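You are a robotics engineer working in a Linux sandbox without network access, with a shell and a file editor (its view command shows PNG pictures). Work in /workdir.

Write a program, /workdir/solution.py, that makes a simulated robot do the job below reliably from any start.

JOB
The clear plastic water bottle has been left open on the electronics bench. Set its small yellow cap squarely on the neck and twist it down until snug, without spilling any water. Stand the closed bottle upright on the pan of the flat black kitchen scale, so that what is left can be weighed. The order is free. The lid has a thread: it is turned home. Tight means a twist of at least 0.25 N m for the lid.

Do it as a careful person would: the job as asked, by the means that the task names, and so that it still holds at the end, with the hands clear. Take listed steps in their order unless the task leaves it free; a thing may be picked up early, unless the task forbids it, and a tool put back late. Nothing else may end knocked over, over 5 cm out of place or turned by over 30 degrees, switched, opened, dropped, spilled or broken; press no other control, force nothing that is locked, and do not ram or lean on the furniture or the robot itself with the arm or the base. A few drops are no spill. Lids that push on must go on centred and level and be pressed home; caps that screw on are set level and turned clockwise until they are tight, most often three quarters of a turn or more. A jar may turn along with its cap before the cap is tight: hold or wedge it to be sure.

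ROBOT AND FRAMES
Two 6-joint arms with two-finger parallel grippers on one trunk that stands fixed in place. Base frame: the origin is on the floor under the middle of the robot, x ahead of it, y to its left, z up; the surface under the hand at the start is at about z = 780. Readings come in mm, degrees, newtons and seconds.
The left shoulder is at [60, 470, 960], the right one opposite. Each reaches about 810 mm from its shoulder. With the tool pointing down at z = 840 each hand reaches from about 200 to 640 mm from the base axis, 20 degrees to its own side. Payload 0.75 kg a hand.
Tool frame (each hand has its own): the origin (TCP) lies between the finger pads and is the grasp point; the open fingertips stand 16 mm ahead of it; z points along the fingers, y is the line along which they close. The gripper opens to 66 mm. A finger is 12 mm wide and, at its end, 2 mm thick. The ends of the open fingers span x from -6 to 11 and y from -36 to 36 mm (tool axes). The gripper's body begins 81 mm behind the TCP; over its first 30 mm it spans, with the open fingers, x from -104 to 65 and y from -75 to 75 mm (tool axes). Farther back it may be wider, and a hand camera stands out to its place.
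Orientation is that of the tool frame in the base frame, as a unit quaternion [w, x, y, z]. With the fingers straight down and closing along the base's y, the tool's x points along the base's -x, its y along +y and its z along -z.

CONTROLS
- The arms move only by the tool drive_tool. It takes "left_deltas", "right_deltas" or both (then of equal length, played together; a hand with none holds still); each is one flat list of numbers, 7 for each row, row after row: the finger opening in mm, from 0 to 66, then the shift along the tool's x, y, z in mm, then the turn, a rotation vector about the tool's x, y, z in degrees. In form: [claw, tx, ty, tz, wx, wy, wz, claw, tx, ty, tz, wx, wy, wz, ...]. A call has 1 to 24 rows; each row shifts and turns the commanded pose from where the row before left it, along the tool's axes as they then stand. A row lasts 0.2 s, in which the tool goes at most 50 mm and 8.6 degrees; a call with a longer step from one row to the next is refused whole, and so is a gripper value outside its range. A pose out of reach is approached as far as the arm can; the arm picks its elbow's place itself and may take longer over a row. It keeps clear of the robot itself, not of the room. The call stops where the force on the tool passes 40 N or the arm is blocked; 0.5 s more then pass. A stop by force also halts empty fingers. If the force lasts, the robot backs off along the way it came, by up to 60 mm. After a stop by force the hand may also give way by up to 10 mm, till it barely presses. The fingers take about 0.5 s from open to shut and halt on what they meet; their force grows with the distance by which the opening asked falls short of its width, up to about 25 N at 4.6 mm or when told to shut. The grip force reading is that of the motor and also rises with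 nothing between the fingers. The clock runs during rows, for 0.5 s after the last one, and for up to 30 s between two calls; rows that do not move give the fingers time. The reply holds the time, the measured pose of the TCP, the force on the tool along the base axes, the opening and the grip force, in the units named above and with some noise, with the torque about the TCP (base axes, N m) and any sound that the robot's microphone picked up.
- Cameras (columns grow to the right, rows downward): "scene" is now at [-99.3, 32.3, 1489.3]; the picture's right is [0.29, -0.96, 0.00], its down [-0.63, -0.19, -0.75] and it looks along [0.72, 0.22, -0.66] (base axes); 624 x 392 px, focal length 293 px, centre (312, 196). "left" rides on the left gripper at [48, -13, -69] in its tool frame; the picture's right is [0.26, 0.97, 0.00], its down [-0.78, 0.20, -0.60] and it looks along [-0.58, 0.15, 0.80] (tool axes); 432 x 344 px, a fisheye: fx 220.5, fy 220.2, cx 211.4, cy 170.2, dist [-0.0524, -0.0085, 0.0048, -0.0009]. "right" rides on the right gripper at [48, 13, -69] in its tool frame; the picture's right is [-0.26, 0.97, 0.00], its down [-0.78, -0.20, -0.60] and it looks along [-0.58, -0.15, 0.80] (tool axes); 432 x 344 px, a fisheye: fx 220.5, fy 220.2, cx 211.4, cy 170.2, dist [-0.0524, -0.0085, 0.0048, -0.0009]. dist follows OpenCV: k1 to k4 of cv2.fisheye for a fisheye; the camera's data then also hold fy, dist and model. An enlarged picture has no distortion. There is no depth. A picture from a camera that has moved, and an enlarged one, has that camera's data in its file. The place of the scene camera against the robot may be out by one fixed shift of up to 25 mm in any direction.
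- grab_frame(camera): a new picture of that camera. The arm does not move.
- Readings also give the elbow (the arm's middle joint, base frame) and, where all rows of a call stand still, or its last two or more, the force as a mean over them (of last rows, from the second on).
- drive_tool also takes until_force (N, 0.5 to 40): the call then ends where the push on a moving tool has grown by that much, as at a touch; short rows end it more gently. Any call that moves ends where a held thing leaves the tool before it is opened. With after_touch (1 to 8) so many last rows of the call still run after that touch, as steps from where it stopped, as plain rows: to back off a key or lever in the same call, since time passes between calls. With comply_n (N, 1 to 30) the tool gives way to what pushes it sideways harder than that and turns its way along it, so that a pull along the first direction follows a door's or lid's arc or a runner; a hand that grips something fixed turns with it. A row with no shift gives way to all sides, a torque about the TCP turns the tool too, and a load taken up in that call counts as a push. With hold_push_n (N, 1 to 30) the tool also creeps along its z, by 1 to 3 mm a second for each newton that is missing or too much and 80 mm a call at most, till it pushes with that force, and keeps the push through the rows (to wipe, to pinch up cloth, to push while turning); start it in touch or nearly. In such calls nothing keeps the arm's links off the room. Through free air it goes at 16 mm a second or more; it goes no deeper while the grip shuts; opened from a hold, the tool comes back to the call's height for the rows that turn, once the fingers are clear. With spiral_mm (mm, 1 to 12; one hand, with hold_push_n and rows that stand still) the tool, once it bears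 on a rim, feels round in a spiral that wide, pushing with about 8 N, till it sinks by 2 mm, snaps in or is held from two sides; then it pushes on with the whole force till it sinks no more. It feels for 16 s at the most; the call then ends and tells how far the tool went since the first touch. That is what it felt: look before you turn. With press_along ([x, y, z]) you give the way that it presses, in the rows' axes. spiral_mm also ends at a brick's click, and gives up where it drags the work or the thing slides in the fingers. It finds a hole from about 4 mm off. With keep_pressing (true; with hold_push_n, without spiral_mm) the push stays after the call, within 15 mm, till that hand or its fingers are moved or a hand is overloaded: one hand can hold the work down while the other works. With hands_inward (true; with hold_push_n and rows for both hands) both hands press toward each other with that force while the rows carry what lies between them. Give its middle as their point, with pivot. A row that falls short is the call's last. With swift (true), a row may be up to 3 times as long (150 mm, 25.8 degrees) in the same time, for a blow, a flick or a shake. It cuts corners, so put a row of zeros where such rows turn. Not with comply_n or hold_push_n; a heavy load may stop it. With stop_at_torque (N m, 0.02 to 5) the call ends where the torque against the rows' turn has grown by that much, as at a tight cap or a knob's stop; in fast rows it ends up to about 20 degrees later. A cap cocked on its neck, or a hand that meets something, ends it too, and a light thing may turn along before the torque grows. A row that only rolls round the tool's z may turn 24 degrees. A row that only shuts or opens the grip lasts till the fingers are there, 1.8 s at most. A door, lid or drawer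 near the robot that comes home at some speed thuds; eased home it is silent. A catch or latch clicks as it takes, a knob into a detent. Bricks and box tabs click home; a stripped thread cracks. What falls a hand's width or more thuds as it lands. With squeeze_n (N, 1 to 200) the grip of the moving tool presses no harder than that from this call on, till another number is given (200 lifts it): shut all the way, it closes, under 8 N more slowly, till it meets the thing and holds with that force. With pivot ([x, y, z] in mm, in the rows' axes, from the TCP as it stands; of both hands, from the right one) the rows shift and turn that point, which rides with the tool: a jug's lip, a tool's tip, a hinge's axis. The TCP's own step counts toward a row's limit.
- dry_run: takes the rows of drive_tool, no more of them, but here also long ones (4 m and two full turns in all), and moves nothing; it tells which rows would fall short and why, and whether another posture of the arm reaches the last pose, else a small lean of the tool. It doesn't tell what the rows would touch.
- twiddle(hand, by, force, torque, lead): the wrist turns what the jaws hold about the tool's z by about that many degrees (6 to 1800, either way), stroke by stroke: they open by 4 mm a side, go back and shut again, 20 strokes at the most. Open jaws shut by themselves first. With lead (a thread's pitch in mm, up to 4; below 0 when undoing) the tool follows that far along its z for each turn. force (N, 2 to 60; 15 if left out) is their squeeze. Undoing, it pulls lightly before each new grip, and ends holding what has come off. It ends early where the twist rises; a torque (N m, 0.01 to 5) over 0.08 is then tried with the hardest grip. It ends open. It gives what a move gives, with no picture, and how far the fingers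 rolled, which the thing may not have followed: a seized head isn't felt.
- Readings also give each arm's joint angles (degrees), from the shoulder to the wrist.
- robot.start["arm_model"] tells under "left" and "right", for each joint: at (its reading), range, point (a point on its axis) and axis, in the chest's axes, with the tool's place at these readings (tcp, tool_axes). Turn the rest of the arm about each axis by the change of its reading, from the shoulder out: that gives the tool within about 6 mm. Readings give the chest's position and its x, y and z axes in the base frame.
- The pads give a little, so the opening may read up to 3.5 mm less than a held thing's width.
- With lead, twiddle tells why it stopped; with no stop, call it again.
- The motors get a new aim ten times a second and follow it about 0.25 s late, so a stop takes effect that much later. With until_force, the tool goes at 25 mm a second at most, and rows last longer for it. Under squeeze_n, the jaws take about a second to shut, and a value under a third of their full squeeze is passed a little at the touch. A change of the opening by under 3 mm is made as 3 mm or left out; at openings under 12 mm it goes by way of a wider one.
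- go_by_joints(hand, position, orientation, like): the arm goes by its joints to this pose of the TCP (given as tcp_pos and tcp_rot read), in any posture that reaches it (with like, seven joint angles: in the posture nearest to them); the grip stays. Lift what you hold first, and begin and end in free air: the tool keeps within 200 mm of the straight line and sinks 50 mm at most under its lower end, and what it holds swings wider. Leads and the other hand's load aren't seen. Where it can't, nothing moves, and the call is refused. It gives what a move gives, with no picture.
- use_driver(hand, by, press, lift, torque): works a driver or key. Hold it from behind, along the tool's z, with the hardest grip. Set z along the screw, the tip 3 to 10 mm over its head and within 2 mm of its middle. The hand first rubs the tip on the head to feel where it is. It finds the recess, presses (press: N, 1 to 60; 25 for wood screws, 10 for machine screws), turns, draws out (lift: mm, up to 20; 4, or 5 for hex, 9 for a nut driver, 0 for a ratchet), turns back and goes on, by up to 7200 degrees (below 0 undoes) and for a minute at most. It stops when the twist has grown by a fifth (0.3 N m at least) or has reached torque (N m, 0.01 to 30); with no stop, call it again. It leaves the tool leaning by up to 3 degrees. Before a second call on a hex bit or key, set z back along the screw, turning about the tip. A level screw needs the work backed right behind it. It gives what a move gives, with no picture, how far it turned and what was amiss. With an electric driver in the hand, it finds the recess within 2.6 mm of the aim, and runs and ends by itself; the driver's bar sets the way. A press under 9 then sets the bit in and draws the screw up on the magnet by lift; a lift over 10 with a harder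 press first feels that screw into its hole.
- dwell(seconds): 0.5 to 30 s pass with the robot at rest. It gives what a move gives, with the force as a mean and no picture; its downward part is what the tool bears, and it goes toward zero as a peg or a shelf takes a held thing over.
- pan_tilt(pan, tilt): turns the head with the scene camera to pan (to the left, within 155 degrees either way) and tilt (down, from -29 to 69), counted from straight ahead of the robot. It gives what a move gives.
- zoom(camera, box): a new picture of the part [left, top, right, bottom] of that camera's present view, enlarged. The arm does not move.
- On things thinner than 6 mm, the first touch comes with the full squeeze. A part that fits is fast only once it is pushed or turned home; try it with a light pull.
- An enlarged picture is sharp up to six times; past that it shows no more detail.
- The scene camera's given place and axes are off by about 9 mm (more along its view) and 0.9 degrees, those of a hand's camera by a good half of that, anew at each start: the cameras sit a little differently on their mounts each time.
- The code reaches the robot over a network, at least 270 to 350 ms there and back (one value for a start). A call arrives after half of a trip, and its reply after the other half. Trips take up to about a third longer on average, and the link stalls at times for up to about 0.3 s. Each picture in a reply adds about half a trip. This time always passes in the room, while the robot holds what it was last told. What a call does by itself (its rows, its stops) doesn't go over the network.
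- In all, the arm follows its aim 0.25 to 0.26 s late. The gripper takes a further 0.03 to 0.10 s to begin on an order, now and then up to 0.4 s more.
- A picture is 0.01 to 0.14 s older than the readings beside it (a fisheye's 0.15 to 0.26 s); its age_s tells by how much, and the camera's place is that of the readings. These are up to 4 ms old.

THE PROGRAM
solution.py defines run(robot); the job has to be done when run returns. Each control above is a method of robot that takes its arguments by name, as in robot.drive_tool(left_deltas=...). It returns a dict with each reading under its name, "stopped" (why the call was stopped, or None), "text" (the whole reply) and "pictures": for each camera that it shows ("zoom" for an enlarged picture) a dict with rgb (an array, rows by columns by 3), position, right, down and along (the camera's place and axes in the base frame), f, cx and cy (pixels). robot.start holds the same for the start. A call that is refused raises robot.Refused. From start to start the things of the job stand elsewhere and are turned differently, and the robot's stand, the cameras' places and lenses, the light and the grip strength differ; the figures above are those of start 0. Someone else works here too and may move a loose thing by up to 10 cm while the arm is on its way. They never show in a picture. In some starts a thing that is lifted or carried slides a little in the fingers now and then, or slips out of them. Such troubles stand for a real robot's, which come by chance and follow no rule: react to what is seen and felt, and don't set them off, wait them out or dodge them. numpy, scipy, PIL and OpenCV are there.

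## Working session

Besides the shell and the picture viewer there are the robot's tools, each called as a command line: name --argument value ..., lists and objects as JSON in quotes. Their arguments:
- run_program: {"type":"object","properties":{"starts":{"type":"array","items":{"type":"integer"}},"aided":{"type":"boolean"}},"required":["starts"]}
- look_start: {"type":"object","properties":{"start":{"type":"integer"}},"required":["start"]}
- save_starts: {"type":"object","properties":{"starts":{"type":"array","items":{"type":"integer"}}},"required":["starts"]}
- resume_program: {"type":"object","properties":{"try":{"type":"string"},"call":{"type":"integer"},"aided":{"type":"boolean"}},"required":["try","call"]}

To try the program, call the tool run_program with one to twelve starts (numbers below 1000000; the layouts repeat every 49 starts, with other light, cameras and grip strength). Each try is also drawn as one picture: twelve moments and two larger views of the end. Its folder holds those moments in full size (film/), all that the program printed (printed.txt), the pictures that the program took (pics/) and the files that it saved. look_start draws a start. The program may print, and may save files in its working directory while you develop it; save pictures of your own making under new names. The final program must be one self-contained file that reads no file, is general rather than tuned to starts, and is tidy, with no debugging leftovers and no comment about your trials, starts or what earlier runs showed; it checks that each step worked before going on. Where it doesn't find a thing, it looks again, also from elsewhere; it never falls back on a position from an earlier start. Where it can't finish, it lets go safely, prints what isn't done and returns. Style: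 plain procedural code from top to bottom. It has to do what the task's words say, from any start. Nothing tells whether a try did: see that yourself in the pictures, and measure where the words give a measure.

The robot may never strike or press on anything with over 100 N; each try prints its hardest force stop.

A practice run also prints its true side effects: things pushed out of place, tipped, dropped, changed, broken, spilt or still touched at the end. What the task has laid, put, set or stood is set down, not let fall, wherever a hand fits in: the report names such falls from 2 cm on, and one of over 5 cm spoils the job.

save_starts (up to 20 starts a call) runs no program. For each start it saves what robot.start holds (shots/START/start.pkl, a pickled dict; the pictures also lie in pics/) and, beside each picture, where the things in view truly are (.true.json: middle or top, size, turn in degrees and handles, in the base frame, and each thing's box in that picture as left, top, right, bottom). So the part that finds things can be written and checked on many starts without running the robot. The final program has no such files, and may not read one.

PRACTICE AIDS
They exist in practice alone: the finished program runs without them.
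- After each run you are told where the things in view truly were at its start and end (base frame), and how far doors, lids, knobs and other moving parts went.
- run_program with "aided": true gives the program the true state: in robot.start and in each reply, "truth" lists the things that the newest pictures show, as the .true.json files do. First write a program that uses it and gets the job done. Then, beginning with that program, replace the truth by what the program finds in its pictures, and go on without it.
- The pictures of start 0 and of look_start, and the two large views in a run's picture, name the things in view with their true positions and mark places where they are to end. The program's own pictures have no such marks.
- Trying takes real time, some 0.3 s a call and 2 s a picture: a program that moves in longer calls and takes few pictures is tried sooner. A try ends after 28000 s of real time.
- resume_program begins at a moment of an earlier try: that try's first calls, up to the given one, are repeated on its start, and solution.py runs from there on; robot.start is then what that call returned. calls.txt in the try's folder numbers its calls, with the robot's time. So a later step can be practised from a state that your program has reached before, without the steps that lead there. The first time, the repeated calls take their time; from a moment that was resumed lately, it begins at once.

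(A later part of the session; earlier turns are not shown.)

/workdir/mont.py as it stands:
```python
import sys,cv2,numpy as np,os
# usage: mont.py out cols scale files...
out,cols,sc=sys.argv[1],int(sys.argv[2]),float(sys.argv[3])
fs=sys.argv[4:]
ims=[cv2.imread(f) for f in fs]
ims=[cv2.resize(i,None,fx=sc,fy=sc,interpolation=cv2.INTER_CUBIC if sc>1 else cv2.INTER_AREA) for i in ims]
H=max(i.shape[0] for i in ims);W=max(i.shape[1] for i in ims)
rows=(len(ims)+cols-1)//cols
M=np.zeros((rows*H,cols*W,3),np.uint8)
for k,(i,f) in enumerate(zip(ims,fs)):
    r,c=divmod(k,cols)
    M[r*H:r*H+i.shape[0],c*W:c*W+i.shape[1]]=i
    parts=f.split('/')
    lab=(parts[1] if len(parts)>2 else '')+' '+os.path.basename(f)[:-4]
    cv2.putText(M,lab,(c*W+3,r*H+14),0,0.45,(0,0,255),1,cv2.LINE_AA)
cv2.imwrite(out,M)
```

View /workdir/pics/end_055_056.png

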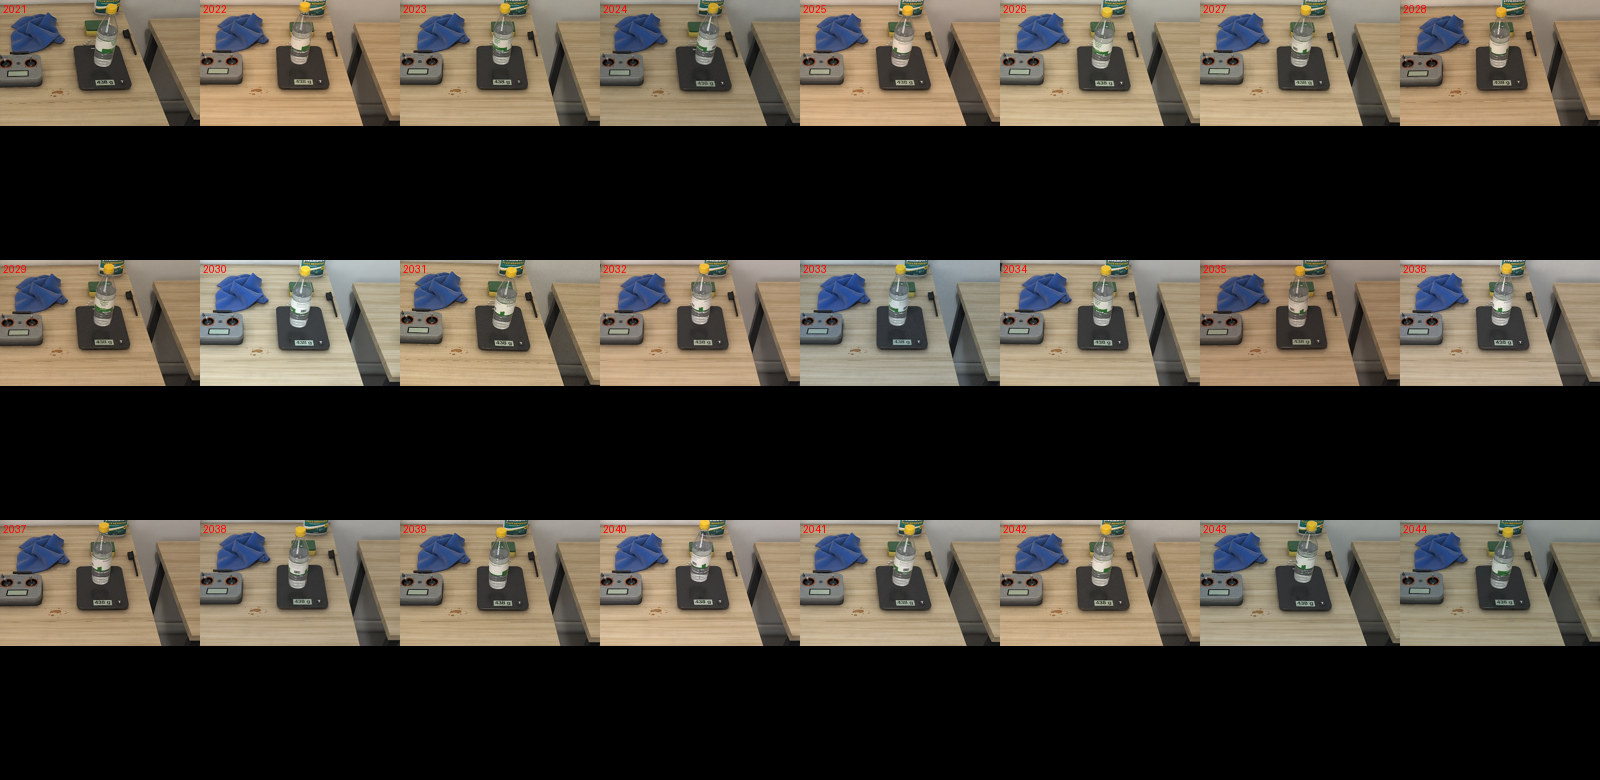

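View /workdir/runs/056_start2044/film.png

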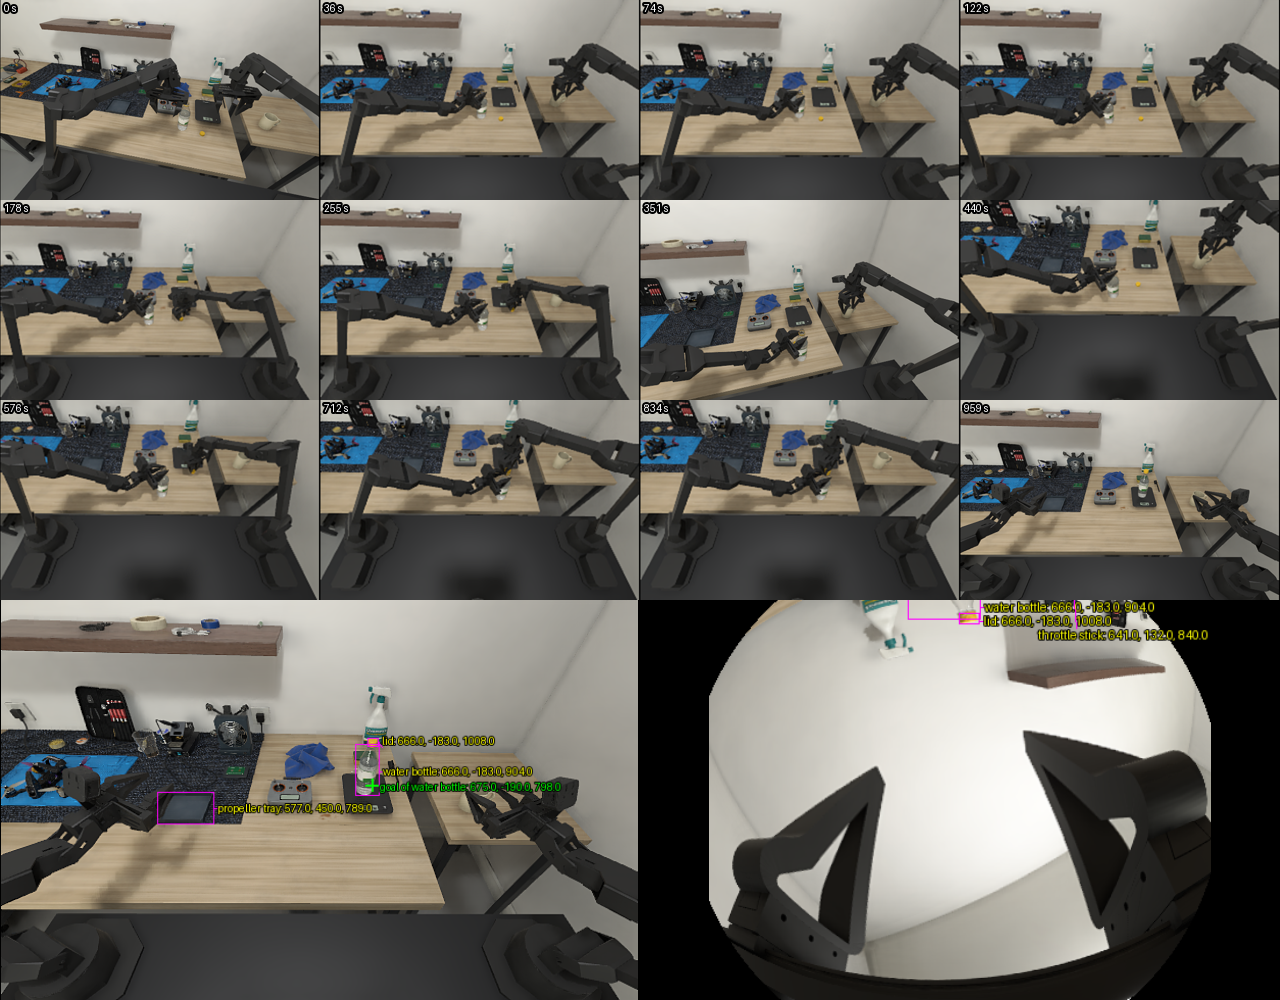

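```bash
cd /workdir && awk '$2>240 && $2<345' runs/056_start2044/calls.txt | awk '{printf "%s:%s:%s ", $1,$2,substr($4,1,5)}'; echo; ls runs/056_start2044/pics/*.png | sed 's/.*\///' | tr '\n' ' ' | cut -c1-4000; grep -n "^def " solution.py
```

```text
174:240.8:drive 175:241.2:zoom 176:243.0:drive 177:244.2:drive 178:244.6:zoom 179:246.2:drive 180:247.5:drive 181:247.9:zoom 182:250.2:drive 183:255.4:drive 184:257.1:drive 185:257.5:zoom 186:259.1:drive 187:259.5:zoom 188:261.2:drive 189:261.5:zoom 190:263.1:drive 191:263.5:zoom 192:264.9:drive 193:265.3:zoom 194:266.8:drive 195:267.1:zoom 196:269.3:drive 197:269.7:zoom 198:272.0:drive 199:272.3:zoom 200:274.5:drive 201:274.9:zoom 202:277.1:drive 203:277.5:zoom 204:279.5:drive 205:279.9:zoom 206:281.6:drive 207:283.1:drive 208:284.5:drive 209:286.0:drive 210:287.5:drive 211:288.9:drive 212:290.4:drive 213:291.9:drive 214:293.8:drive 215:295.7:drive 216:297.5:drive 217:297.9:zoom 218:300.2:drive 219:300.5:zoom 220:302.4:drive 221:303.7:drive 222:304.1:zoom 223:305.7:drive 224:306.9:drive 225:307.3:zoom 226:309.7:drive 227:310.9:drive 228:312.2:drive 229:316.7:drive 230:318.3:drive 231:318.7:zoom 232:323.5:drive 233:324.8:drive 234:328.4:drive 235:328.7:zoom 236:330.8:drive 237:332.0:drive 238:333.3:drive 239:333.7:zoom 240:335.6:drive 241:336.0:zoom 242:338.6:drive 243:340.1:drive 244:342.6:drive 245:342.9:zoom 246:343.5:zoom 247:344.1:zoom 248:344.6:zoom 
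000_left.png 000_right.png 000_scene.png 006_scene.png 007_zoom.png 008_zoom.png 009_zoom.png 012_zoom.png 013_zoom.png 015_zoom.png 016_zoom.png 019_zoom.png 021_zoom.png 028_zoom.png 029_zoom.png 031_zoom.png 033_zoom.png 035_zoom.png 038_zoom.png 040_zoom.png 042_zoom.png 066_zoom.png 069_zoom.png 072_zoom.png 076_zoom.png 084_zoom.png 086_zoom.png 089_zoom.png 091_zoom.png 093_zoom.png 096_zoom.png 098_zoom.png 100_zoom.png 103_zoom.png 122_zoom.png 124_zoom.png 128_zoom.png 131_zoom.png 140_zoom.png 141_zoom.png 144_zoom.png 145_zoom.png 147_zoom.png 157_zoom.png 161_zoom.png 169_zoom.png 170_zoom.png 173_zoom.png 175_zoom.png 177_zoom.png 179_zoom.png 181_zoom.png 183_zoom.png 186_zoom.png 188_zoom.png 190_zoom.png 203_zoom.png 205_zoom.png 208_zoom.png 211_zoom.png 216_zoom.png 218_zoom.png 220_zoom.png 222_zoom.png 224_zoom.png 226_zoom.png 229_zoom.png 231_zoom.png 233_zoom.png 235_zoom.png 237_zoom.png 250_zoom.png 253_zoom.png 256_zoom.png 259_zoom.png 266_zoom.png 270_zoom.png 275_zoom.png 277_zoom.png 281_zoom.png 282_zoom.png 283_zoom.png 284_zoom.png 285_zoom.png 286_zoom.png 287_zoom.png 288_zoom.png 289_zoom.png 290_zoom.png 291_zoom.png 293_scene.png 294_zoom.png 295_zoom.png 296_zoom.png 297_zoom.png 298_zoom.png 299_zoom.png 300_zoom.png 301_zoom.png 302_zoom.png 303_zoom.png 304_zoom.png 306_scene.png 307_zoom.png 308_zoom.png 309_zoom.png 310_zoom.png 311_zoom.png 312_zoom.png 313_zoom.png 314_zoom.png 315_zoom.png 316_zoom.png 317_zoom.png 319_scene.png 320_zoom.png 321_zoom.png 322_zoom.png 323_zoom.png 324_zoom.png 325_zoom.png 326_zoom.png 327_zoom.png 328_zoom.png 329_zoom.png 330_zoom.png 332_scene.png 333_zoom.png 334_zoom.png 335_zoom.png 336_zoom.png 337_zoom.png 338_zoom.png 339_zoom.png 340_zoom.png 341_zoom.png 342_zoom.png 343_zoom.png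 346_right.png 347_zoom.png 352_zoom.png 356_zoom.png 359_zoom.png 365_zoom.png 367_zoom.png 369_zoom.png 372_zoom.png 374_zoom.png 376_zoom.png 378_zoom.png 380_zoom.png 382_zoom.png 384_zoom.png 386_zoom.png 388_zoom.png 391_zoom.png 393_zoom.png 407_zoom.png 410_zoom.png 413_zoom.png 416_zoom.png 425_zoom.png 427_zoom.png 433_zoom.png 437_zoom.png 445_zoom.png 452_zoom.png 453_zoom.png 455_zoom.png 457_zoom.png 459_zoom.png 461_zoom.png 463_zoom.png 465_zoom.png 478_zoom.png 480_zoom.png 483_zoom.png 486_zoom.png 491_zoom.png 493_zoom.png 495_zoom.png 497_zoom.png 499_zoom.png 501_zoom.png 503_zoom.png 505_zoom.png 507_zoom.png 509_zoom.png 521_zoom.png 523_zoom.png 526_zoom.png 529_zoom.png 535_zoom.png 541_zoom.png 544_zoom.png 545_zoom.png 546_zoom.png 549_zoom.png 556_zoom.png 589_zoom.png 591_zoom.png 598_zoom.png 611_zoom.png 613_zoom.png 622_zoom.png 642_zoom.png 644_zoom.png 653_zoom.png 676_zoom.png 685_zoom.png 687_zoom.png 693_scene.png 694_zoom.png 695_zoom.png 696_zoom.png 697_zoom.png 698_zoom.png 700_zoom.png 702_zoom.png 704_zoom.png 706_zoom.png 710_zoom.png 711_zoom.png 713_zoom.png 715_zoom.png 717_zoom.png 719_zoom.png 721_zoom.png 723_zoom.png 725_zoom.png 727_zoom.png 729_zoom.png 732_zoom.png 734_zoom.png 736_zoom.png 738_zoom.png 740_zoom.png 742_zoom.png 744_zoom.png 745_zoom.png 746_zoom.png 759_zoom.png 764_zoom.png 765_zoom.png 766_zoom.png 
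84:def unit(vector):
88:def flat(vector):
93:def length(vector):
97:def rotation(degrees):
101:def turn_between(first, second):
106:def outward(hand, place):
111:def facing(hand, place, pitch):
119:def within_reach(place, distance):
124:def circle(centre, radius, count=120):
132:def read_pose(bot, hand):
138:def pose(bot, hand):
144:def drive(bot, hand, steps, **options):
162:def shift_by(bot, hand, shift, turn=np.zeros(3), step=25.0, **options):
168:def move(bot, hand, place, axes, step=25.0):
174:def nudge(bot, hand, shift):
184:def reach(bot, hand, place, axes, within=1.0, step=15.0):
198:def is_level(bot, hand):
203:def park(bot, hand):
211:def park_level(bot, hand):
223:def set_jaws(bot, hand, opening, squeeze=200, rows=4):
230:def wait(bot, seconds=0.5):
236:def camera_axes(picture):
240:def fisheye_gain(picture, angle):
244:def project(picture, points):
256:def rays(picture, pixels):
267:def at_height(picture, pixel, height):
273:def sample(image, pixels):
280:def look(bot, camera, box=None):
295:def present_view(bot, camera):
306:def close_up(bot, camera, place, radius):
316:def calibrate_camera(bot, hand):
350:def yellowness(picture):
356:def yellow_patches(picture, least_area, hidden=None):
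372:def cap_outline(picture, base, profile=CAP_PROFILE):
379:def closed_outline(picture, base):
385:def ring_outline(picture, centre):
394:def fit_yellow(picture, outline, centre, spans=(2.5, 1.2, 0.6, 0.4)):
432:def ball_round(picture, patch, radius):
443:def solid_core(patch):
454:def pick_out(picture, outline, height, hidden=None):
465:def match_circle(picture, usable, centre, radius, within, contrast):
484:def bottle_axis(picture, ring):
502:def neck_from_side(picture, near, within):
524:def turn_head(bot, pan, tilt):
531:def middle_of_scene(bot):
536:def bench_edge(bot, way):
546:def choose_spots(bot):
554:def yellow_spots(picture):
563:def spot_in(bot, camera, picture, outline, height):
573:def search_bench(bot, outline, height):
591:def match_scale(picture, near, within, yaws):
615:def find_scale(bot, bench):
627:def follow_scale(bot, scale):
638:def start_up(robot):
653:def holds(bot, hand):
658:def close_on_bottle(bot, hand, band, stations, below_ring):
688:def back_off(bot, hand):
694:def grip_bottle(bot, hand, below_ring):
709:def straddle_neck(bot, hand):
720:def open_gently(bot, hand):
730:def renew_grip(bot, hand, below_ring):
740:def yellow_in_hand(bot, hand):
745:def has_slid(bot, hand):
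751:def carry(bot, hand, target, watch=True):
775:def lift(bot, hand):
783:def set_down(bot, hand, floor):
799:def shift_bottle(bot, spot, below_ring):
817:def release_bottle(bot, hand):
826:def room_beside(bot, base):
831:def clear_way(bot, base):
839:def over_cap(base, rise, pitch):
846:def pitch_for(base):
851:def pick_cap(bot, base):
885:def holds_cap(bot):
890:def held_cap(bot):
896:def cap_sits_well(bot, slack):
908:def bring_cap(bot, spot, rise):
914:def put_cap_down(bot):
928:def round_held_cap(bot):
933:def look_down_bottle(bot):
960:def measure_fit(bot, ring, span):
974:def sink_cap(bot, rim, goal):
992:def raise_cap(bot, rim, height):
1001:def seat_cap(bot):
1027:def cap_on_neck(bot, base):
1034:def centre_on_cap(bot, base):
1046:def roll(bot, degrees):
1054:def grip_cap(bot):
1060:def press_cap(bot):
1066:def take_cap_off(bot, base, turned):
1084:def screw_cap(bot):
1120:def find_cap(bot):
1135:def close_bottle(bot):
1158:def find_closed_bottle(bot):
1166:def sighted(bot, base, foot):
1172:def hand_offset(bot, offset, foot):
1179:def carry_to_pan(bot, scale, base):
1206:def weigh_bottle(bot):
1221:def let_go(bot):
1235:def run(robot):
```

```bash
cd /workdir && P=runs/056_start2044/pics; python3 mont.py pics/m2044.png 6 0.42 $P/169_zoom.png $P/170_zoom.png $P/211_zoom.png $P/216_zoom.png $P/256_zoom.png $P/259_zoom.png $P/266_zoom.png $P/270_zoom.png $P/275_zoom.png $P/277_zoom.png $P/281_zoom.png $P/293_scene.png $P/306_scene.png $P/319_scene.png $P/346_right.png $P/347_zoom.png $P/352_zoom.png $P/356_zoom.png; sed -n 636,1245p solution.py
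```

```text
# ---------------------------------------------------------------- the bottle

def start_up(robot):
    """Note where the hands are and how their cameras sit."""
    bot = SimpleNamespace(robot=robot, now=robot.start, head=None, aim={}, jaw={}, view={}, lean={},
                          mount_error={}, mount_quality={}, below_ring=None, seated=False, capped=False)
    for hand in SHOULDER:
        place, axes = bot.aim[hand] = read_pose(bot, hand)
        bot.jaw[hand], bot.lean[hand] = 66, np.eye(3)
        bot.mount_error[hand], bot.mount_quality[hand] = np.zeros(3), 0.5
        view = dict(robot.start["pictures"][hand])
        view["position"] = (view["position"] - place) @ axes
        view.update({name: view[name] @ axes for name in ("right", "down", "along")})
        bot.view[hand] = view
    return bot


def holds(bot, hand):
    """Whether the shut fingers have the bottle or the cap between them."""
    return bot.jaw[hand] == 0 and bot.now[hand + "_width"] > 18


def close_on_bottle(bot, hand, band, stations, below_ring):
    """Steer the level hand by its camera onto the bottle, by way of (back, rise) stations, and grip it.

    `band` is where the yellow ring, or the cap on it, is thought to be. Returns whether the bottle is held.
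    """
    band_above_ring = CAP_ABOVE_FOOT + CAP_HEIGHT / 2 - RING_ABOVE_FOOT if bot.capped else 0
    for _ in range(10):
        back, rise = stations[0]
        axes = facing(hand, band, 0)
        reach(bot, hand, band - back * axes[:, 2] + (rise - band_above_ring) * UP, axes, 3 if back < 80 else 9, 25)
        calibrate_camera(bot, hand)
        seen = neck_from_side(close_up(bot, hand, band, 28 + back / 4), band, 25 + back / 4)
        if seen is None:
            seen = neck_from_side(close_up(bot, hand, band, 130), band, 170)
        if seen is None:
            return False
        stations = stations[1:] if length(flat(seen - band)) < 6 + back / 3 else BOTTLE_STATIONS
        band = bot.band = seen
        if not stations:
            break
    else:
        return False
    axes = facing(hand, band, 0)
    reach(bot, hand, band - (below_ring + band_above_ring) * UP - FINGER_X * axes[:, 0], axes, 1.5, 8)
    set_jaws(bot, hand, 0, squeeze=8, rows=8)
    set_jaws(bot, hand, 0)
    bot.below_ring = below_ring
    return holds(bot, hand)


def back_off(bot, hand):
    """Open a level hand and draw it straight back from the bottle."""
    set_jaws(bot, hand, 66)
    shift_by(bot, hand, -110 * unit(flat(pose(bot, hand)[1][:, 2])), step=12)


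def grip_bottle(bot, hand, below_ring):
    """Find the bottle and take hold of it from the side, trying again if it has been moved or is missed."""
    for _ in range(4):
        outline, height = (closed_outline, CAP_ABOVE_FOOT) if bot.capped else (ring_outline, RING_ABOVE_FOOT)
        band = search_bench(bot, outline, BENCH + height)
        if band is not None:
            band[2] = BENCH + height + bot.capped * CAP_HEIGHT / 2
            room = length(flat(band - SHOULDER[hand])) - 305
            if close_on_bottle(bot, hand, band, [(min(190, room), 25)] + BOTTLE_STATIONS, below_ring):
                return
            back_off(bot, hand)
        park_level(bot, hand)
    raise GiveUp("the bottle could not be found and gripped")


def straddle_neck(bot, hand):
    """Shift the open hand sideways until the neck is midway between its fingers, so that neither drags it."""
    for _ in range(4):
        place, axes = pose(bot, hand)
        near = place + 20 * UP
        seen = neck_from_side(close_up(bot, hand, near, 50), near, 60)
        if seen is None or abs((seen - place) @ axes[:, 1]) < 4:
            return
        shift_by(bot, hand, (seen - place) @ axes[:, 1] * axes[:, 1], step=3)


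def open_gently(bot, hand):
    """Open the fingers in stages, so that a leaning bottle rights itself; if it has left them, rise over it first."""
    if not holds(bot, hand):
        shift_by(bot, hand, MOST_SAG * UP, step=8)
    width = bot.now[hand + "_width"]
    for opening in (width + 7, width + 16, 66):
        set_jaws(bot, hand, min(opening, 66))
    straddle_neck(bot, hand)


def renew_grip(bot, hand, below_ring):
    """Let go of the standing bottle and take it anew, looking for it from afar if it has left the fingers."""
    held, band = holds(bot, hand), flat(pose(bot, hand)[0]) + bot.band[2] * UP
    open_gently(bot, hand)
    if not (held and close_on_bottle(bot, hand, band, BOTTLE_STATIONS[1:], below_ring)):
        back_off(bot, hand)
        park_level(bot, hand)
        grip_bottle(bot, hand, below_ring)


def yellow_in_hand(bot, hand):
    """Which pixels show yellow in a close picture of what the fingers hold."""
    return (yellowness(close_up(bot, hand, pose(bot, hand)[0], 32))[0] > 0.26).astype(np.uint8)


def has_slid(bot, hand):
    """Whether the bottle's ring has left the place in the picture that it had when the lift began."""
    near_yellow = cv2.dilate(yellow_in_hand(bot, hand), np.ones((25, 25), np.uint8))
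    return np.sum(near_yellow & bot.grip_mark) < 0.6 * np.sum(bot.grip_mark)


def carry(bot, hand, target, watch=True):
    """Take the held bottle to a place of the tool in short legs, upright. Returns False once it slides or is lost."""
    for leg in range(40):
        place, axes = pose(bot, hand)
        way = target - place
        distance = length(flat(way))
        highest_aim = place[2] + MOST_SAG
        if leg == 0 and way @ outward(hand, place) > 10:
            highest_aim = target[2] + TRAVEL_SAG * length(flat(place - SHOULDER[hand]))
        gain = 0.5 if distance > 10 and way[2] > 0 else 1
        rise = min(np.clip(gain * way[2], -12, 12), highest_aim - bot.aim[hand][0][2])
        if distance < 4 and (abs(way[2]) < 5 or way[2] > 0 and rise < 2):
            break
        shift = flat(way) * min(1, 28 / max(distance, 1)) + rise * UP
        upright = facing(hand, place + shift, 0) @ bot.grip_tilt
        ran = shift_by(bot, hand, shift, 0.7 * turn_between(axes, upright), step=7)
        if not ran or not holds(bot, hand):
            return False
        if watch and has_slid(bot, hand):
            shift_by(bot, hand, -flat(shift) / 2, step=4)
            return False
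    return True


def lift(bot, hand):
    """Raise the bottle, which has just been gripped, a little way straight up. Returns whether it came along."""
    place, axes = pose(bot, hand)
    bot.grip_mark = yellow_in_hand(bot, hand)
    bot.grip_tilt = facing(hand, place, 0).T @ axes
    return carry(bot, hand, place + CARRY_HEIGHT * UP)


def set_down(bot, hand, floor):
    """Lower the held bottle or cap until it stands: the hand then stays put while its aim sinks below it.

    `floor` is the tool's height at which that is expected; higher up, sticking joints are the likelier cause.
    """
    heights = []
    while holds(bot, hand) and len(heights) < 45:
        heights.append(pose(bot, hand)[0][2])
        low = heights[-1] < floor + 13
        still = len(heights) > 2 and heights[-3] - heights[-1] < 1.5
        if still and heights[-1] > bot.aim[hand][0][2] + (2 if low else 20):
            return
        if not shift_by(bot, hand, -4 * UP, step=2) and low:
            return


def shift_bottle(bot, spot, below_ring):
    """Stand the open bottle on a spot with the left hand, which then holds it that far below the ring."""
    for _ in range(40):
        place = pose(bot, "left")[0]
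        arrived = length(flat(place - spot)) < (32 if bot.below_ring == below_ring else 20)
        wanted = below_ring if arrived else NECK_GRIP
        if bot.below_ring != wanted:
            renew_grip(bot, "left", wanted)
        elif arrived:
            return
        else:
            if lift(bot, "left"):
                carry(bot, "left", flat(spot) + (place[2] + CARRY_HEIGHT) * UP)
            set_down(bot, "left", place[2])
            bot.below_ring = None
    raise GiveUp("the bottle kept sliding in the fingers")


def release_bottle(bot, hand):
    """Let go of the standing bottle and take the hand out of the way."""
    open_gently(bot, hand)
    back_off(bot, hand)
    park_level(bot, hand)


# ---------------------------------------------------------------- fetching the cap

def room_beside(bot, base):
    """How far the bottle stands to the left of the right arm when that reaches for the cap."""
    return (pose(bot, "left")[0] - base) @ np.cross(UP, outward("right", base))


def clear_way(bot, base):
    """Move the bottle aside, keeping it well on the bench, if the right hand has no room to reach the cap."""
    room, ahead = room_beside(bot, base), outward("right", base)
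    if room < 145:
        spot = pose(bot, "left")[0] + (185 - room) * np.cross(UP, ahead)
        shift_bottle(bot, spot + ahead * max(0, bot.work_spot[0] + 10 - spot[0]) / ahead[0], NECK_GRIP)


def over_cap(base, rise, pitch):
    """The place and axes of the right tool when it points at the cap's middle from `rise` above its base."""
    axes = facing("right", base, pitch)
    middle = base + CAP_HEIGHT / 2 * UP
    return middle + axes[:, 2] * (rise - CAP_HEIGHT / 2) / axes[2, 2] - CAP_IN_TOOL[0] * axes[:, 0], axes


def pitch_for(base):
    """Straight down where the arm reaches that way, and otherwise at a slant."""
    return 90 if length(flat(base - SHOULDER["right"])) < TOP_DOWN_REACH else 65


def pick_cap(bot, base):
    """Steer the right hand down over the cap and grip it. Returns whether it is held."""
    set_jaws(bot, "right", 66, rows=1)
    if pose(bot, "right")[0][2] > 1000:
        move(bot, "right", within_reach(base, 440) + 1060 * UP, facing("right", base, 90), step=40)
    stations = [(160, 40), (75, 0), (42, 0)]
    for _ in range(8):
        rise, back = stations[0]
        place, axes = over_cap(base, rise, pitch_for(base))
        reach(bot, "right", place - back * outward("right", base), axes, 2 if rise < 50 else 10, 25)
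        calibrate_camera(bot, "right")
        seen = pick_out(close_up(bot, "right", base, 20 + rise / 4), cap_outline, BENCH)
        if seen is None:
            seen = pick_out(close_up(bot, "right", base, 130), cap_outline, BENCH)
        if seen is None or room_beside(bot, seen) < 122:
            return False
        settled = length(seen - base) < 5 + rise / 3 and (rise > 50 or pitch_for(seen) <= pitch_for(base))
        stations = stations[1:] if settled else [(75, 0), (42, 0)]
        pitch, base = pitch_for(base), seen
        if not stations:
            break
    else:
        return False
    set_jaws(bot, "right", 50, rows=1)
    for rise in (26, 18):
        reach(bot, "right", *over_cap(base, rise, pitch), 1.0, 6)
        base = fit_yellow(close_up(bot, "right", base, 24), cap_outline, base)[0]
    place, axes = pose(bot, "right")
    bot.cap_in_tool, bot.cap_pitch, bot.bench_height = (base - place) @ axes, pitch, base[2]
    set_jaws(bot, "right", 0, squeeze=8, rows=8)
    set_jaws(bot, "right", 0)
    return holds_cap(bot)


def holds_cap(bot):
    """Whether the right fingers have shut to the cap's width."""
    return bot.jaw["right"] == 0 and 24 < bot.now["right_width"] < 35


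def held_cap(bot):
    """Where the base of the cap in the right hand is now."""
    place, axes = pose(bot, "right")
    return place + axes @ bot.cap_in_tool


def cap_sits_well(bot, slack):
    """Look at the held cap. Returns whether it is gripped from above and within `slack` of its proper place."""
    if not holds_cap(bot) or bot.cap_pitch != 90:
        return False
    seen = pick_out(close_up(bot, "right", held_cap(bot) + 8 * UP, 30), cap_outline, held_cap(bot)[2])
    if seen is None:
        return False
    place, axes = pose(bot, "right")
    bot.cap_in_tool = (seen - place) @ axes
    return length(bot.cap_in_tool - CAP_IN_TOOL) < slack


def bring_cap(bot, spot, rise):
    """Take the held cap to that far above a spot of the bench."""
    axes = bot.lean["right"] @ facing("right", spot, bot.cap_pitch)
    reach(bot, "right", flat(spot) + (bot.bench_height + rise) * UP - axes @ bot.cap_in_tool, axes, 6, 12)


def put_cap_down(bot):
    """Lay the held cap beside the work spot. Returns its place, or None if it is no longer in the hand."""
    height = held_cap(bot)[2] - bot.bench_height
    bring_cap(bot, bot.cap_spot, height if height < 100 else 260)
    bring_cap(bot, bot.cap_spot, 25)
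    set_down(bot, "right", pose(bot, "right")[0][2] - held_cap(bot)[2] + bot.bench_height - 3)
    base = held_cap(bot) if holds_cap(bot) else None
    set_jaws(bot, "right", 66)
    shift_by(bot, "right", 60 * UP, step=10)
    return base


# ---------------------------------------------------------------- setting the cap on the neck

def round_held_cap(bot):
    """Points that enclose the held cap, to hide it when the ring is looked for."""
    return np.vstack([circle(held_cap(bot) + height * UP, CAP_RADIUS + 2.5) for height in (-2, CAP_HEIGHT + 2)])


def look_down_bottle(bot):
    """Bring the right camera over the open neck, and learn from the upright bottle how the hand truly leans.

    Returns the middle of the ring, or None.
    """
    ring = flat(pose(bot, "left")[0]) + (BENCH + RING_ABOVE_FOOT) * UP
    lens = bot.view["right"]["position"] - bot.mount_error["right"]
    near, plain_views = False, 0
    for aside in NECK_VIEWS:
        axes = bot.lean["right"] @ facing("right", ring, 90)
        reach(bot, "right", ring + (130 if near else 155) * UP - axes @ lens + axes[:, :2] @ aside, axes, 2.5, 12)
        picture = close_up(bot, "right", ring, 26 if near else 60)
        seen = pick_out(picture, ring_outline, BENCH + RING_ABOVE_FOOT, round_held_cap(bot))
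        if seen is not None and near:
            axis, plain = bottle_axis(picture, seen)
            upright = rotation(np.degrees(np.cross(axis, UP)))
            place = pose(bot, "right")[0]
            bot.lean["right"] = upright @ bot.lean["right"]
            seen = place + upright @ (seen - place)
            plain_views += plain
        near = seen is not None
        ring = seen if near else ring
        if plain_views == 2:
            break
    return ring if near else None


def measure_fit(bot, ring, span):
    """Measure the held cap and the ring in one picture. Returns the ring's middle, or None if either is unclear."""
    cap = held_cap(bot)
    picture = close_up(bot, "right", (cap + ring) / 2 + 6 * UP, 23 + 0.3 * (cap - ring)[2])
    spans = (span, span / 2, 0.8, 0.5, 0.4)
    cap, cap_share = fit_yellow(picture, cap_outline, cap, spans)
    seen, ring_share = fit_yellow(picture, ring_outline, ring, spans)
    place, axes = pose(bot, "right")
    if cap_share < 0.55 or ring_share < 0.4:
        return None
    bot.cap_in_tool = (cap - place) @ axes
    return seen


def sink_cap(bot, rim, goal):
    """Lower the cap, keeping it centred, until it is `goal` above the rim or is held up. Returns its height."""
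    free_lag = -np.inf
    for _ in range(60):
        miss = rim - held_cap(bot)
        gap, aside = -miss[2], flat(miss)
        lag = pose(bot, "right")[0][2] - bot.aim["right"][0][2]
        if gap > 1.5 or free_lag == -np.inf:
            free_lag = max(free_lag, lag)
        centred = length(aside) < 0.35 + 0.08 * max(gap - 2, 0) or gap < 0
        if gap < goal + 0.7 and centred or lag > free_lag + 3.5:
            break
        down = min(np.clip(0.4 * gap, 1.5, 5), max(gap - goal, 1.0)) if centred else 0.3 * (gap > max(goal, 1.5))
        gain = 0.3 if gap < -2 else 0.6 if length(aside) < 2 else 0.9
        nudge(bot, "right", gain * aside - down * UP)
    return gap


def raise_cap(bot, rim, height):
    """Draw the cap straight up until it is that far above the rim."""
    for _ in range(20):
        miss = rim - held_cap(bot)
        if -miss[2] > height:
            return
        nudge(bot, "right", 5 * UP + 0.5 * flat(miss))


def seat_cap(bot):
    """Set the held cap over the neck, so that it sinks onto the thread. Returns whether it sits there."""
    bring_cap(bot, bot.work_spot + CAP_ASIDE, 260)
    ring = look_down_bottle(bot) if holds_cap(bot) else None
    if ring is None or not cap_sits_well(bot, 8):
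        return False
    axes = bot.lean["right"] @ facing("right", ring, 90)
    reach(bot, "right", ring + (RIM_ABOVE_RING + 28) * UP - axes @ bot.cap_in_tool, axes, 2, 10)
    ring = measure_fit(bot, ring, 5)
    for offset in SEAT_OFFSETS:
        to_rim = RIM_ABOVE_RING * UP + axes[:, :2] @ offset
        if ring is not None:
            sink_cap(bot, ring + to_rim, 8)
            ring = measure_fit(bot, ring, 3)
        if ring is None:
            break
        gap = sink_cap(bot, ring + to_rim, -12)
        if gap < -4.5:
            return True
        raise_cap(bot, ring + to_rim, 15)
    shift_by(bot, "right", 45 * UP, step=5)
    return False


# ---------------------------------------------------------------- screwing the cap down

def cap_on_neck(bot, base):
    """Look between the open fingers. Returns whether the cap's yellow top still covers the mouth."""
    picture = close_up(bot, "right", base + 6 * UP, 26)
    top = project(picture, circle(base + CAP_HEIGHT * UP, CAP_RADIUS / 2))
    return np.mean(sample(yellowness(picture)[0], top) > 0.26) > 0.5


def centre_on_cap(bot, base):
    """Bring the open fingers plumb and evenly round the cap on the neck. Returns where its base is."""
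    axes = facing("right", base, 90)
    shift_by(bot, "right", np.zeros(3), turn_between(pose(bot, "right")[1], axes))
    for _ in range(2):
        seen, share = fit_yellow(close_up(bot, "right", base + 6 * UP, 26), cap_outline, base)
        if share > 0.4:
            base = seen
        reach(bot, "right", base + 12 * UP - 0.5 * axes[:, 0], axes, 0.7, 5)
    return base


def roll(bot, degrees):
    """Turn the right hand clockwise about its own line. Returns the torque that then opposes it."""
    along = bot.aim["right"][1][:, 2]
    count = int(np.ceil(abs(degrees) / 13))
    drive(bot, "right", [(np.zeros(3), along * degrees / count)] * count + [STILL] * 3)
    return -np.dot(bot.now["right_wrist_torque"], along)


def grip_cap(bot):
    """Shut on the cap softly, so as not to push it askew, and then hard."""
    set_jaws(bot, "right", 0, squeeze=8, rows=6)
    set_jaws(bot, "right", 0)


def press_cap(bot):
    """Bear lightly on the gripped cap, so that its thread takes; the robot lowers its aim for this by itself."""
    drive(bot, "right", [STILL] * 8, hold_push_n=CAP_PUSH)
    bot.aim["right"] = pose(bot, "right")[0], bot.aim["right"][1]


def take_cap_off(bot, base, turned):
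    """Undo a cap that has been turned by so much, and lift it off the neck."""
    for _ in range(int(turned / STROKE) + 2):
        base = centre_on_cap(bot, base)
        roll(bot, STROKE)
        grip_cap(bot)
        roll(bot, -STROKE)
        set_jaws(bot, "right", 48)
    base = centre_on_cap(bot, base)
    grip_cap(bot)
    place, axes = pose(bot, "right")
    bot.cap_in_tool = (base - place) @ axes
    raise_cap(bot, base, 45)
    if held_cap(bot)[2] < base[2] + 40:
        raise GiveUp("the cap is stuck on the neck")
    bot.seated = False


def screw_cap(bot):
    """Turn the seated cap stroke by stroke until it is tight, while the left hand holds the bottle down on the bench.

    Returns whether it ran down its thread to that; a cap that jams early or never takes is lifted off again.
    """
    base, bot.seated = held_cap(bot), True
    set_jaws(bot, "right", 48)
    shift_by(bot, "left", -HOLD_DOWN * UP, step=4)
    friction = (np.mean([roll(bot, 10) for _ in range(3)]) - np.mean([roll(bot, -10) for _ in range(3)])) / 2
    turned, snug_at, done = 0.0, [], False
    while not done and turned < 900 and cap_on_neck(bot, base):
        base = centre_on_cap(bot, base)
        grip_cap(bot)
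        if not holds_cap(bot):
            raise GiveUp("the cap on the neck could not be gripped")
        press_cap(bot)
        stroke, twist = 0.0, 0.0
        while not done and stroke < STROKE + 40 * (twist > RISING_TWIST):
            step = 4 if twist > RISING_TWIST else 13
            stroke, twist = stroke + step, roll(bot, step) - friction
            if twist > SNUG_TWIST:
                snug_at.append(turned + stroke)
            done = twist > FIRM_TWIST or len(snug_at) > 10
        turned += stroke
        set_jaws(bot, "right", 48)
        roll(bot, -stroke)
    bot.seated = cap_on_neck(bot, base)
    tight = bot.seated and done and snug_at[0] > 150
    if bot.seated and not tight:
        take_cap_off(bot, base, min(turned, 450))
    shift_by(bot, "left", HOLD_DOWN * UP, step=4)
    return tight


# ---------------------------------------------------------------- the job

def find_cap(bot):
    """The place of the cap on the bench. The bottle is moved aside if it hides the cap or is in the way."""
    set_jaws(bot, "right", 66)
    park(bot, "right")
    base = search_bench(bot, cap_outline, BENCH)
    if base is None:
        shift_bottle(bot, bot.work_spot + BOTTLE_ASIDE, NECK_GRIP)
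        base = search_bench(bot, cap_outline, BENCH)
    if base is None:
        raise GiveUp("the cap could not be found")
    base[2] = BENCH
    clear_way(bot, base)
    return base


def close_bottle(bot):
    """Hold the bottle with the left hand, and fetch the cap, seat it and screw it down with the right."""
    park(bot, "right")
    park_level(bot, "left")
    choose_spots(bot)
    grip_bottle(bot, "left", NECK_GRIP)
    base = None
    for _ in range(10):
        if pick_cap(bot, find_cap(bot) if base is None else base):
            bring_cap(bot, held_cap(bot), 40)
            bring_cap(bot, bot.work_spot + CAP_ASIDE, 40)
            if cap_sits_well(bot, 4):
                shift_bottle(bot, bot.work_spot, SHOULDER_GRIP)
                if cap_sits_well(bot, 5) and seat_cap(bot) and screw_cap(bot):
                    bot.capped = True
                    set_jaws(bot, "right", 66)
                    park_level(bot, "right")
                    release_bottle(bot, "left")
                    return
        base = put_cap_down(bot) if holds_cap(bot) else None
    raise GiveUp("the cap could not be set on the neck and turned tight")


def find_closed_bottle(bot):
    """The base of the cap on the closed bottle as the head sees it."""
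    base = search_bench(bot, closed_outline, BENCH + CAP_ABOVE_FOOT)
    if base is None:
        raise GiveUp("the closed bottle could not be found")
    return base


def sighted(bot, base, foot):
    """Where the closed bottle is, from the head's line of sight to its cap and the height of its foot."""
    eye = bot.view["scene"]["position"]
    return flat(eye + (base - eye) * (foot + CAP_ABOVE_FOOT - eye[2]) / (base[2] - eye[2]))


def hand_offset(bot, offset, foot):
    """Look at the bottle in the right hand, to renew the offset from what the head sees to that hand's readings."""
    hand, height = pose(bot, "right")[0], foot + CAP_ABOVE_FOOT
    seen = pick_out(close_up(bot, "scene", flat(hand) + height * UP, 85), closed_outline, height)
    return offset if seen is None else flat(hand) - sighted(bot, seen, foot)


def carry_to_pan(bot, scale, base):
    """Carry the gripped bottle to the pan and set it down there, or on the bench if it slides early on the way."""
    start = pose(bot, "right")[0]
    raised = SCALE_HEIGHT * (length(sighted(bot, base, scale.bench + SCALE_HEIGHT) - scale.pan) < ON_SCALE)
    floor = start[2] - raised
    offset = hand_offset(bot, flat(start) - sighted(bot, base, scale.bench + raised), scale.bench + raised)
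    steady = lift(bot, "right")
    if steady and length(flat(scale.pan + offset - start)) < NEAR_SCALE + 60:
        steady = carry(bot, "right", flat(start) + (floor + SCALE_CARRY_HEIGHT) * UP)
    if not steady:
        set_down(bot, "right", start[2])
        return
    for _ in range(5):
        way = length(flat(scale.pan + offset - pose(bot, "right")[0]))
        if not holds(bot, "right") or way < (9 if steady else 20):
            break
        if not steady and way > NEAR_SCALE:
            set_down(bot, "right", floor)
            return
        height = floor + SCALE_CARRY_HEIGHT + (0 if steady else 10)
        steady = carry(bot, "right", scale.pan + offset + height * UP, watch=steady) and steady
        follow_scale(bot, scale)
        if steady:
            offset = hand_offset(bot, offset, scale.bench + pose(bot, "right")[0][2] - floor - SETTLING)
    set_down(bot, "right", floor + SCALE_HEIGHT)


def weigh_bottle(bot):
    """Stand the closed bottle on the pan with the right hand, and check from the head that it is there."""
    base = find_closed_bottle(bot)
    scale = find_scale(bot, base[2] - CAP_ABOVE_FOOT)
    for _ in range(10):
        grip_bottle(bot, "right", CLOSED_GRIP)
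        carry_to_pan(bot, scale, base)
        release_bottle(bot, "right")
        base = find_closed_bottle(bot)
        follow_scale(bot, scale)
        if length(sighted(bot, base, scale.bench + SCALE_HEIGHT) - scale.pan) < ON_PAN:
            return
    raise GiveUp("the bottle could not be stood on the pan")


def let_go(bot):
    """Put down whatever is still held, and take the hands clear."""
    if holds_cap(bot) and not bot.seated:
        shift_by(bot, "right", MOST_SAG * UP, step=5)
        put_cap_down(bot)
    for hand in ("right", "left"):
        if is_level(bot, hand) and bot.jaw[hand] == 0:
            set_down(bot, hand, BENCH + RING_ABOVE_FOOT)
            release_bottle(bot, hand)
        else:
            set_jaws(bot, hand, 66)
            park(bot, hand)


def run(robot):
    """Close the bottle, then weigh it; if that fails, say what is left undone and let go."""
    bot = start_up(robot)
    try:
        close_bottle(bot)
        weigh_bottle(bot)
        print("Done: the cap is tight and the bottle stands on the pan.")
    except (GiveUp, robot.Refused) as trouble:
        undone = ("" if bot.capped else "the cap is not tight and ") + "the bottle is not on the pan"
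        print(f"Not done: {undone}, because {trouble}.")
        let_go(bot)
```

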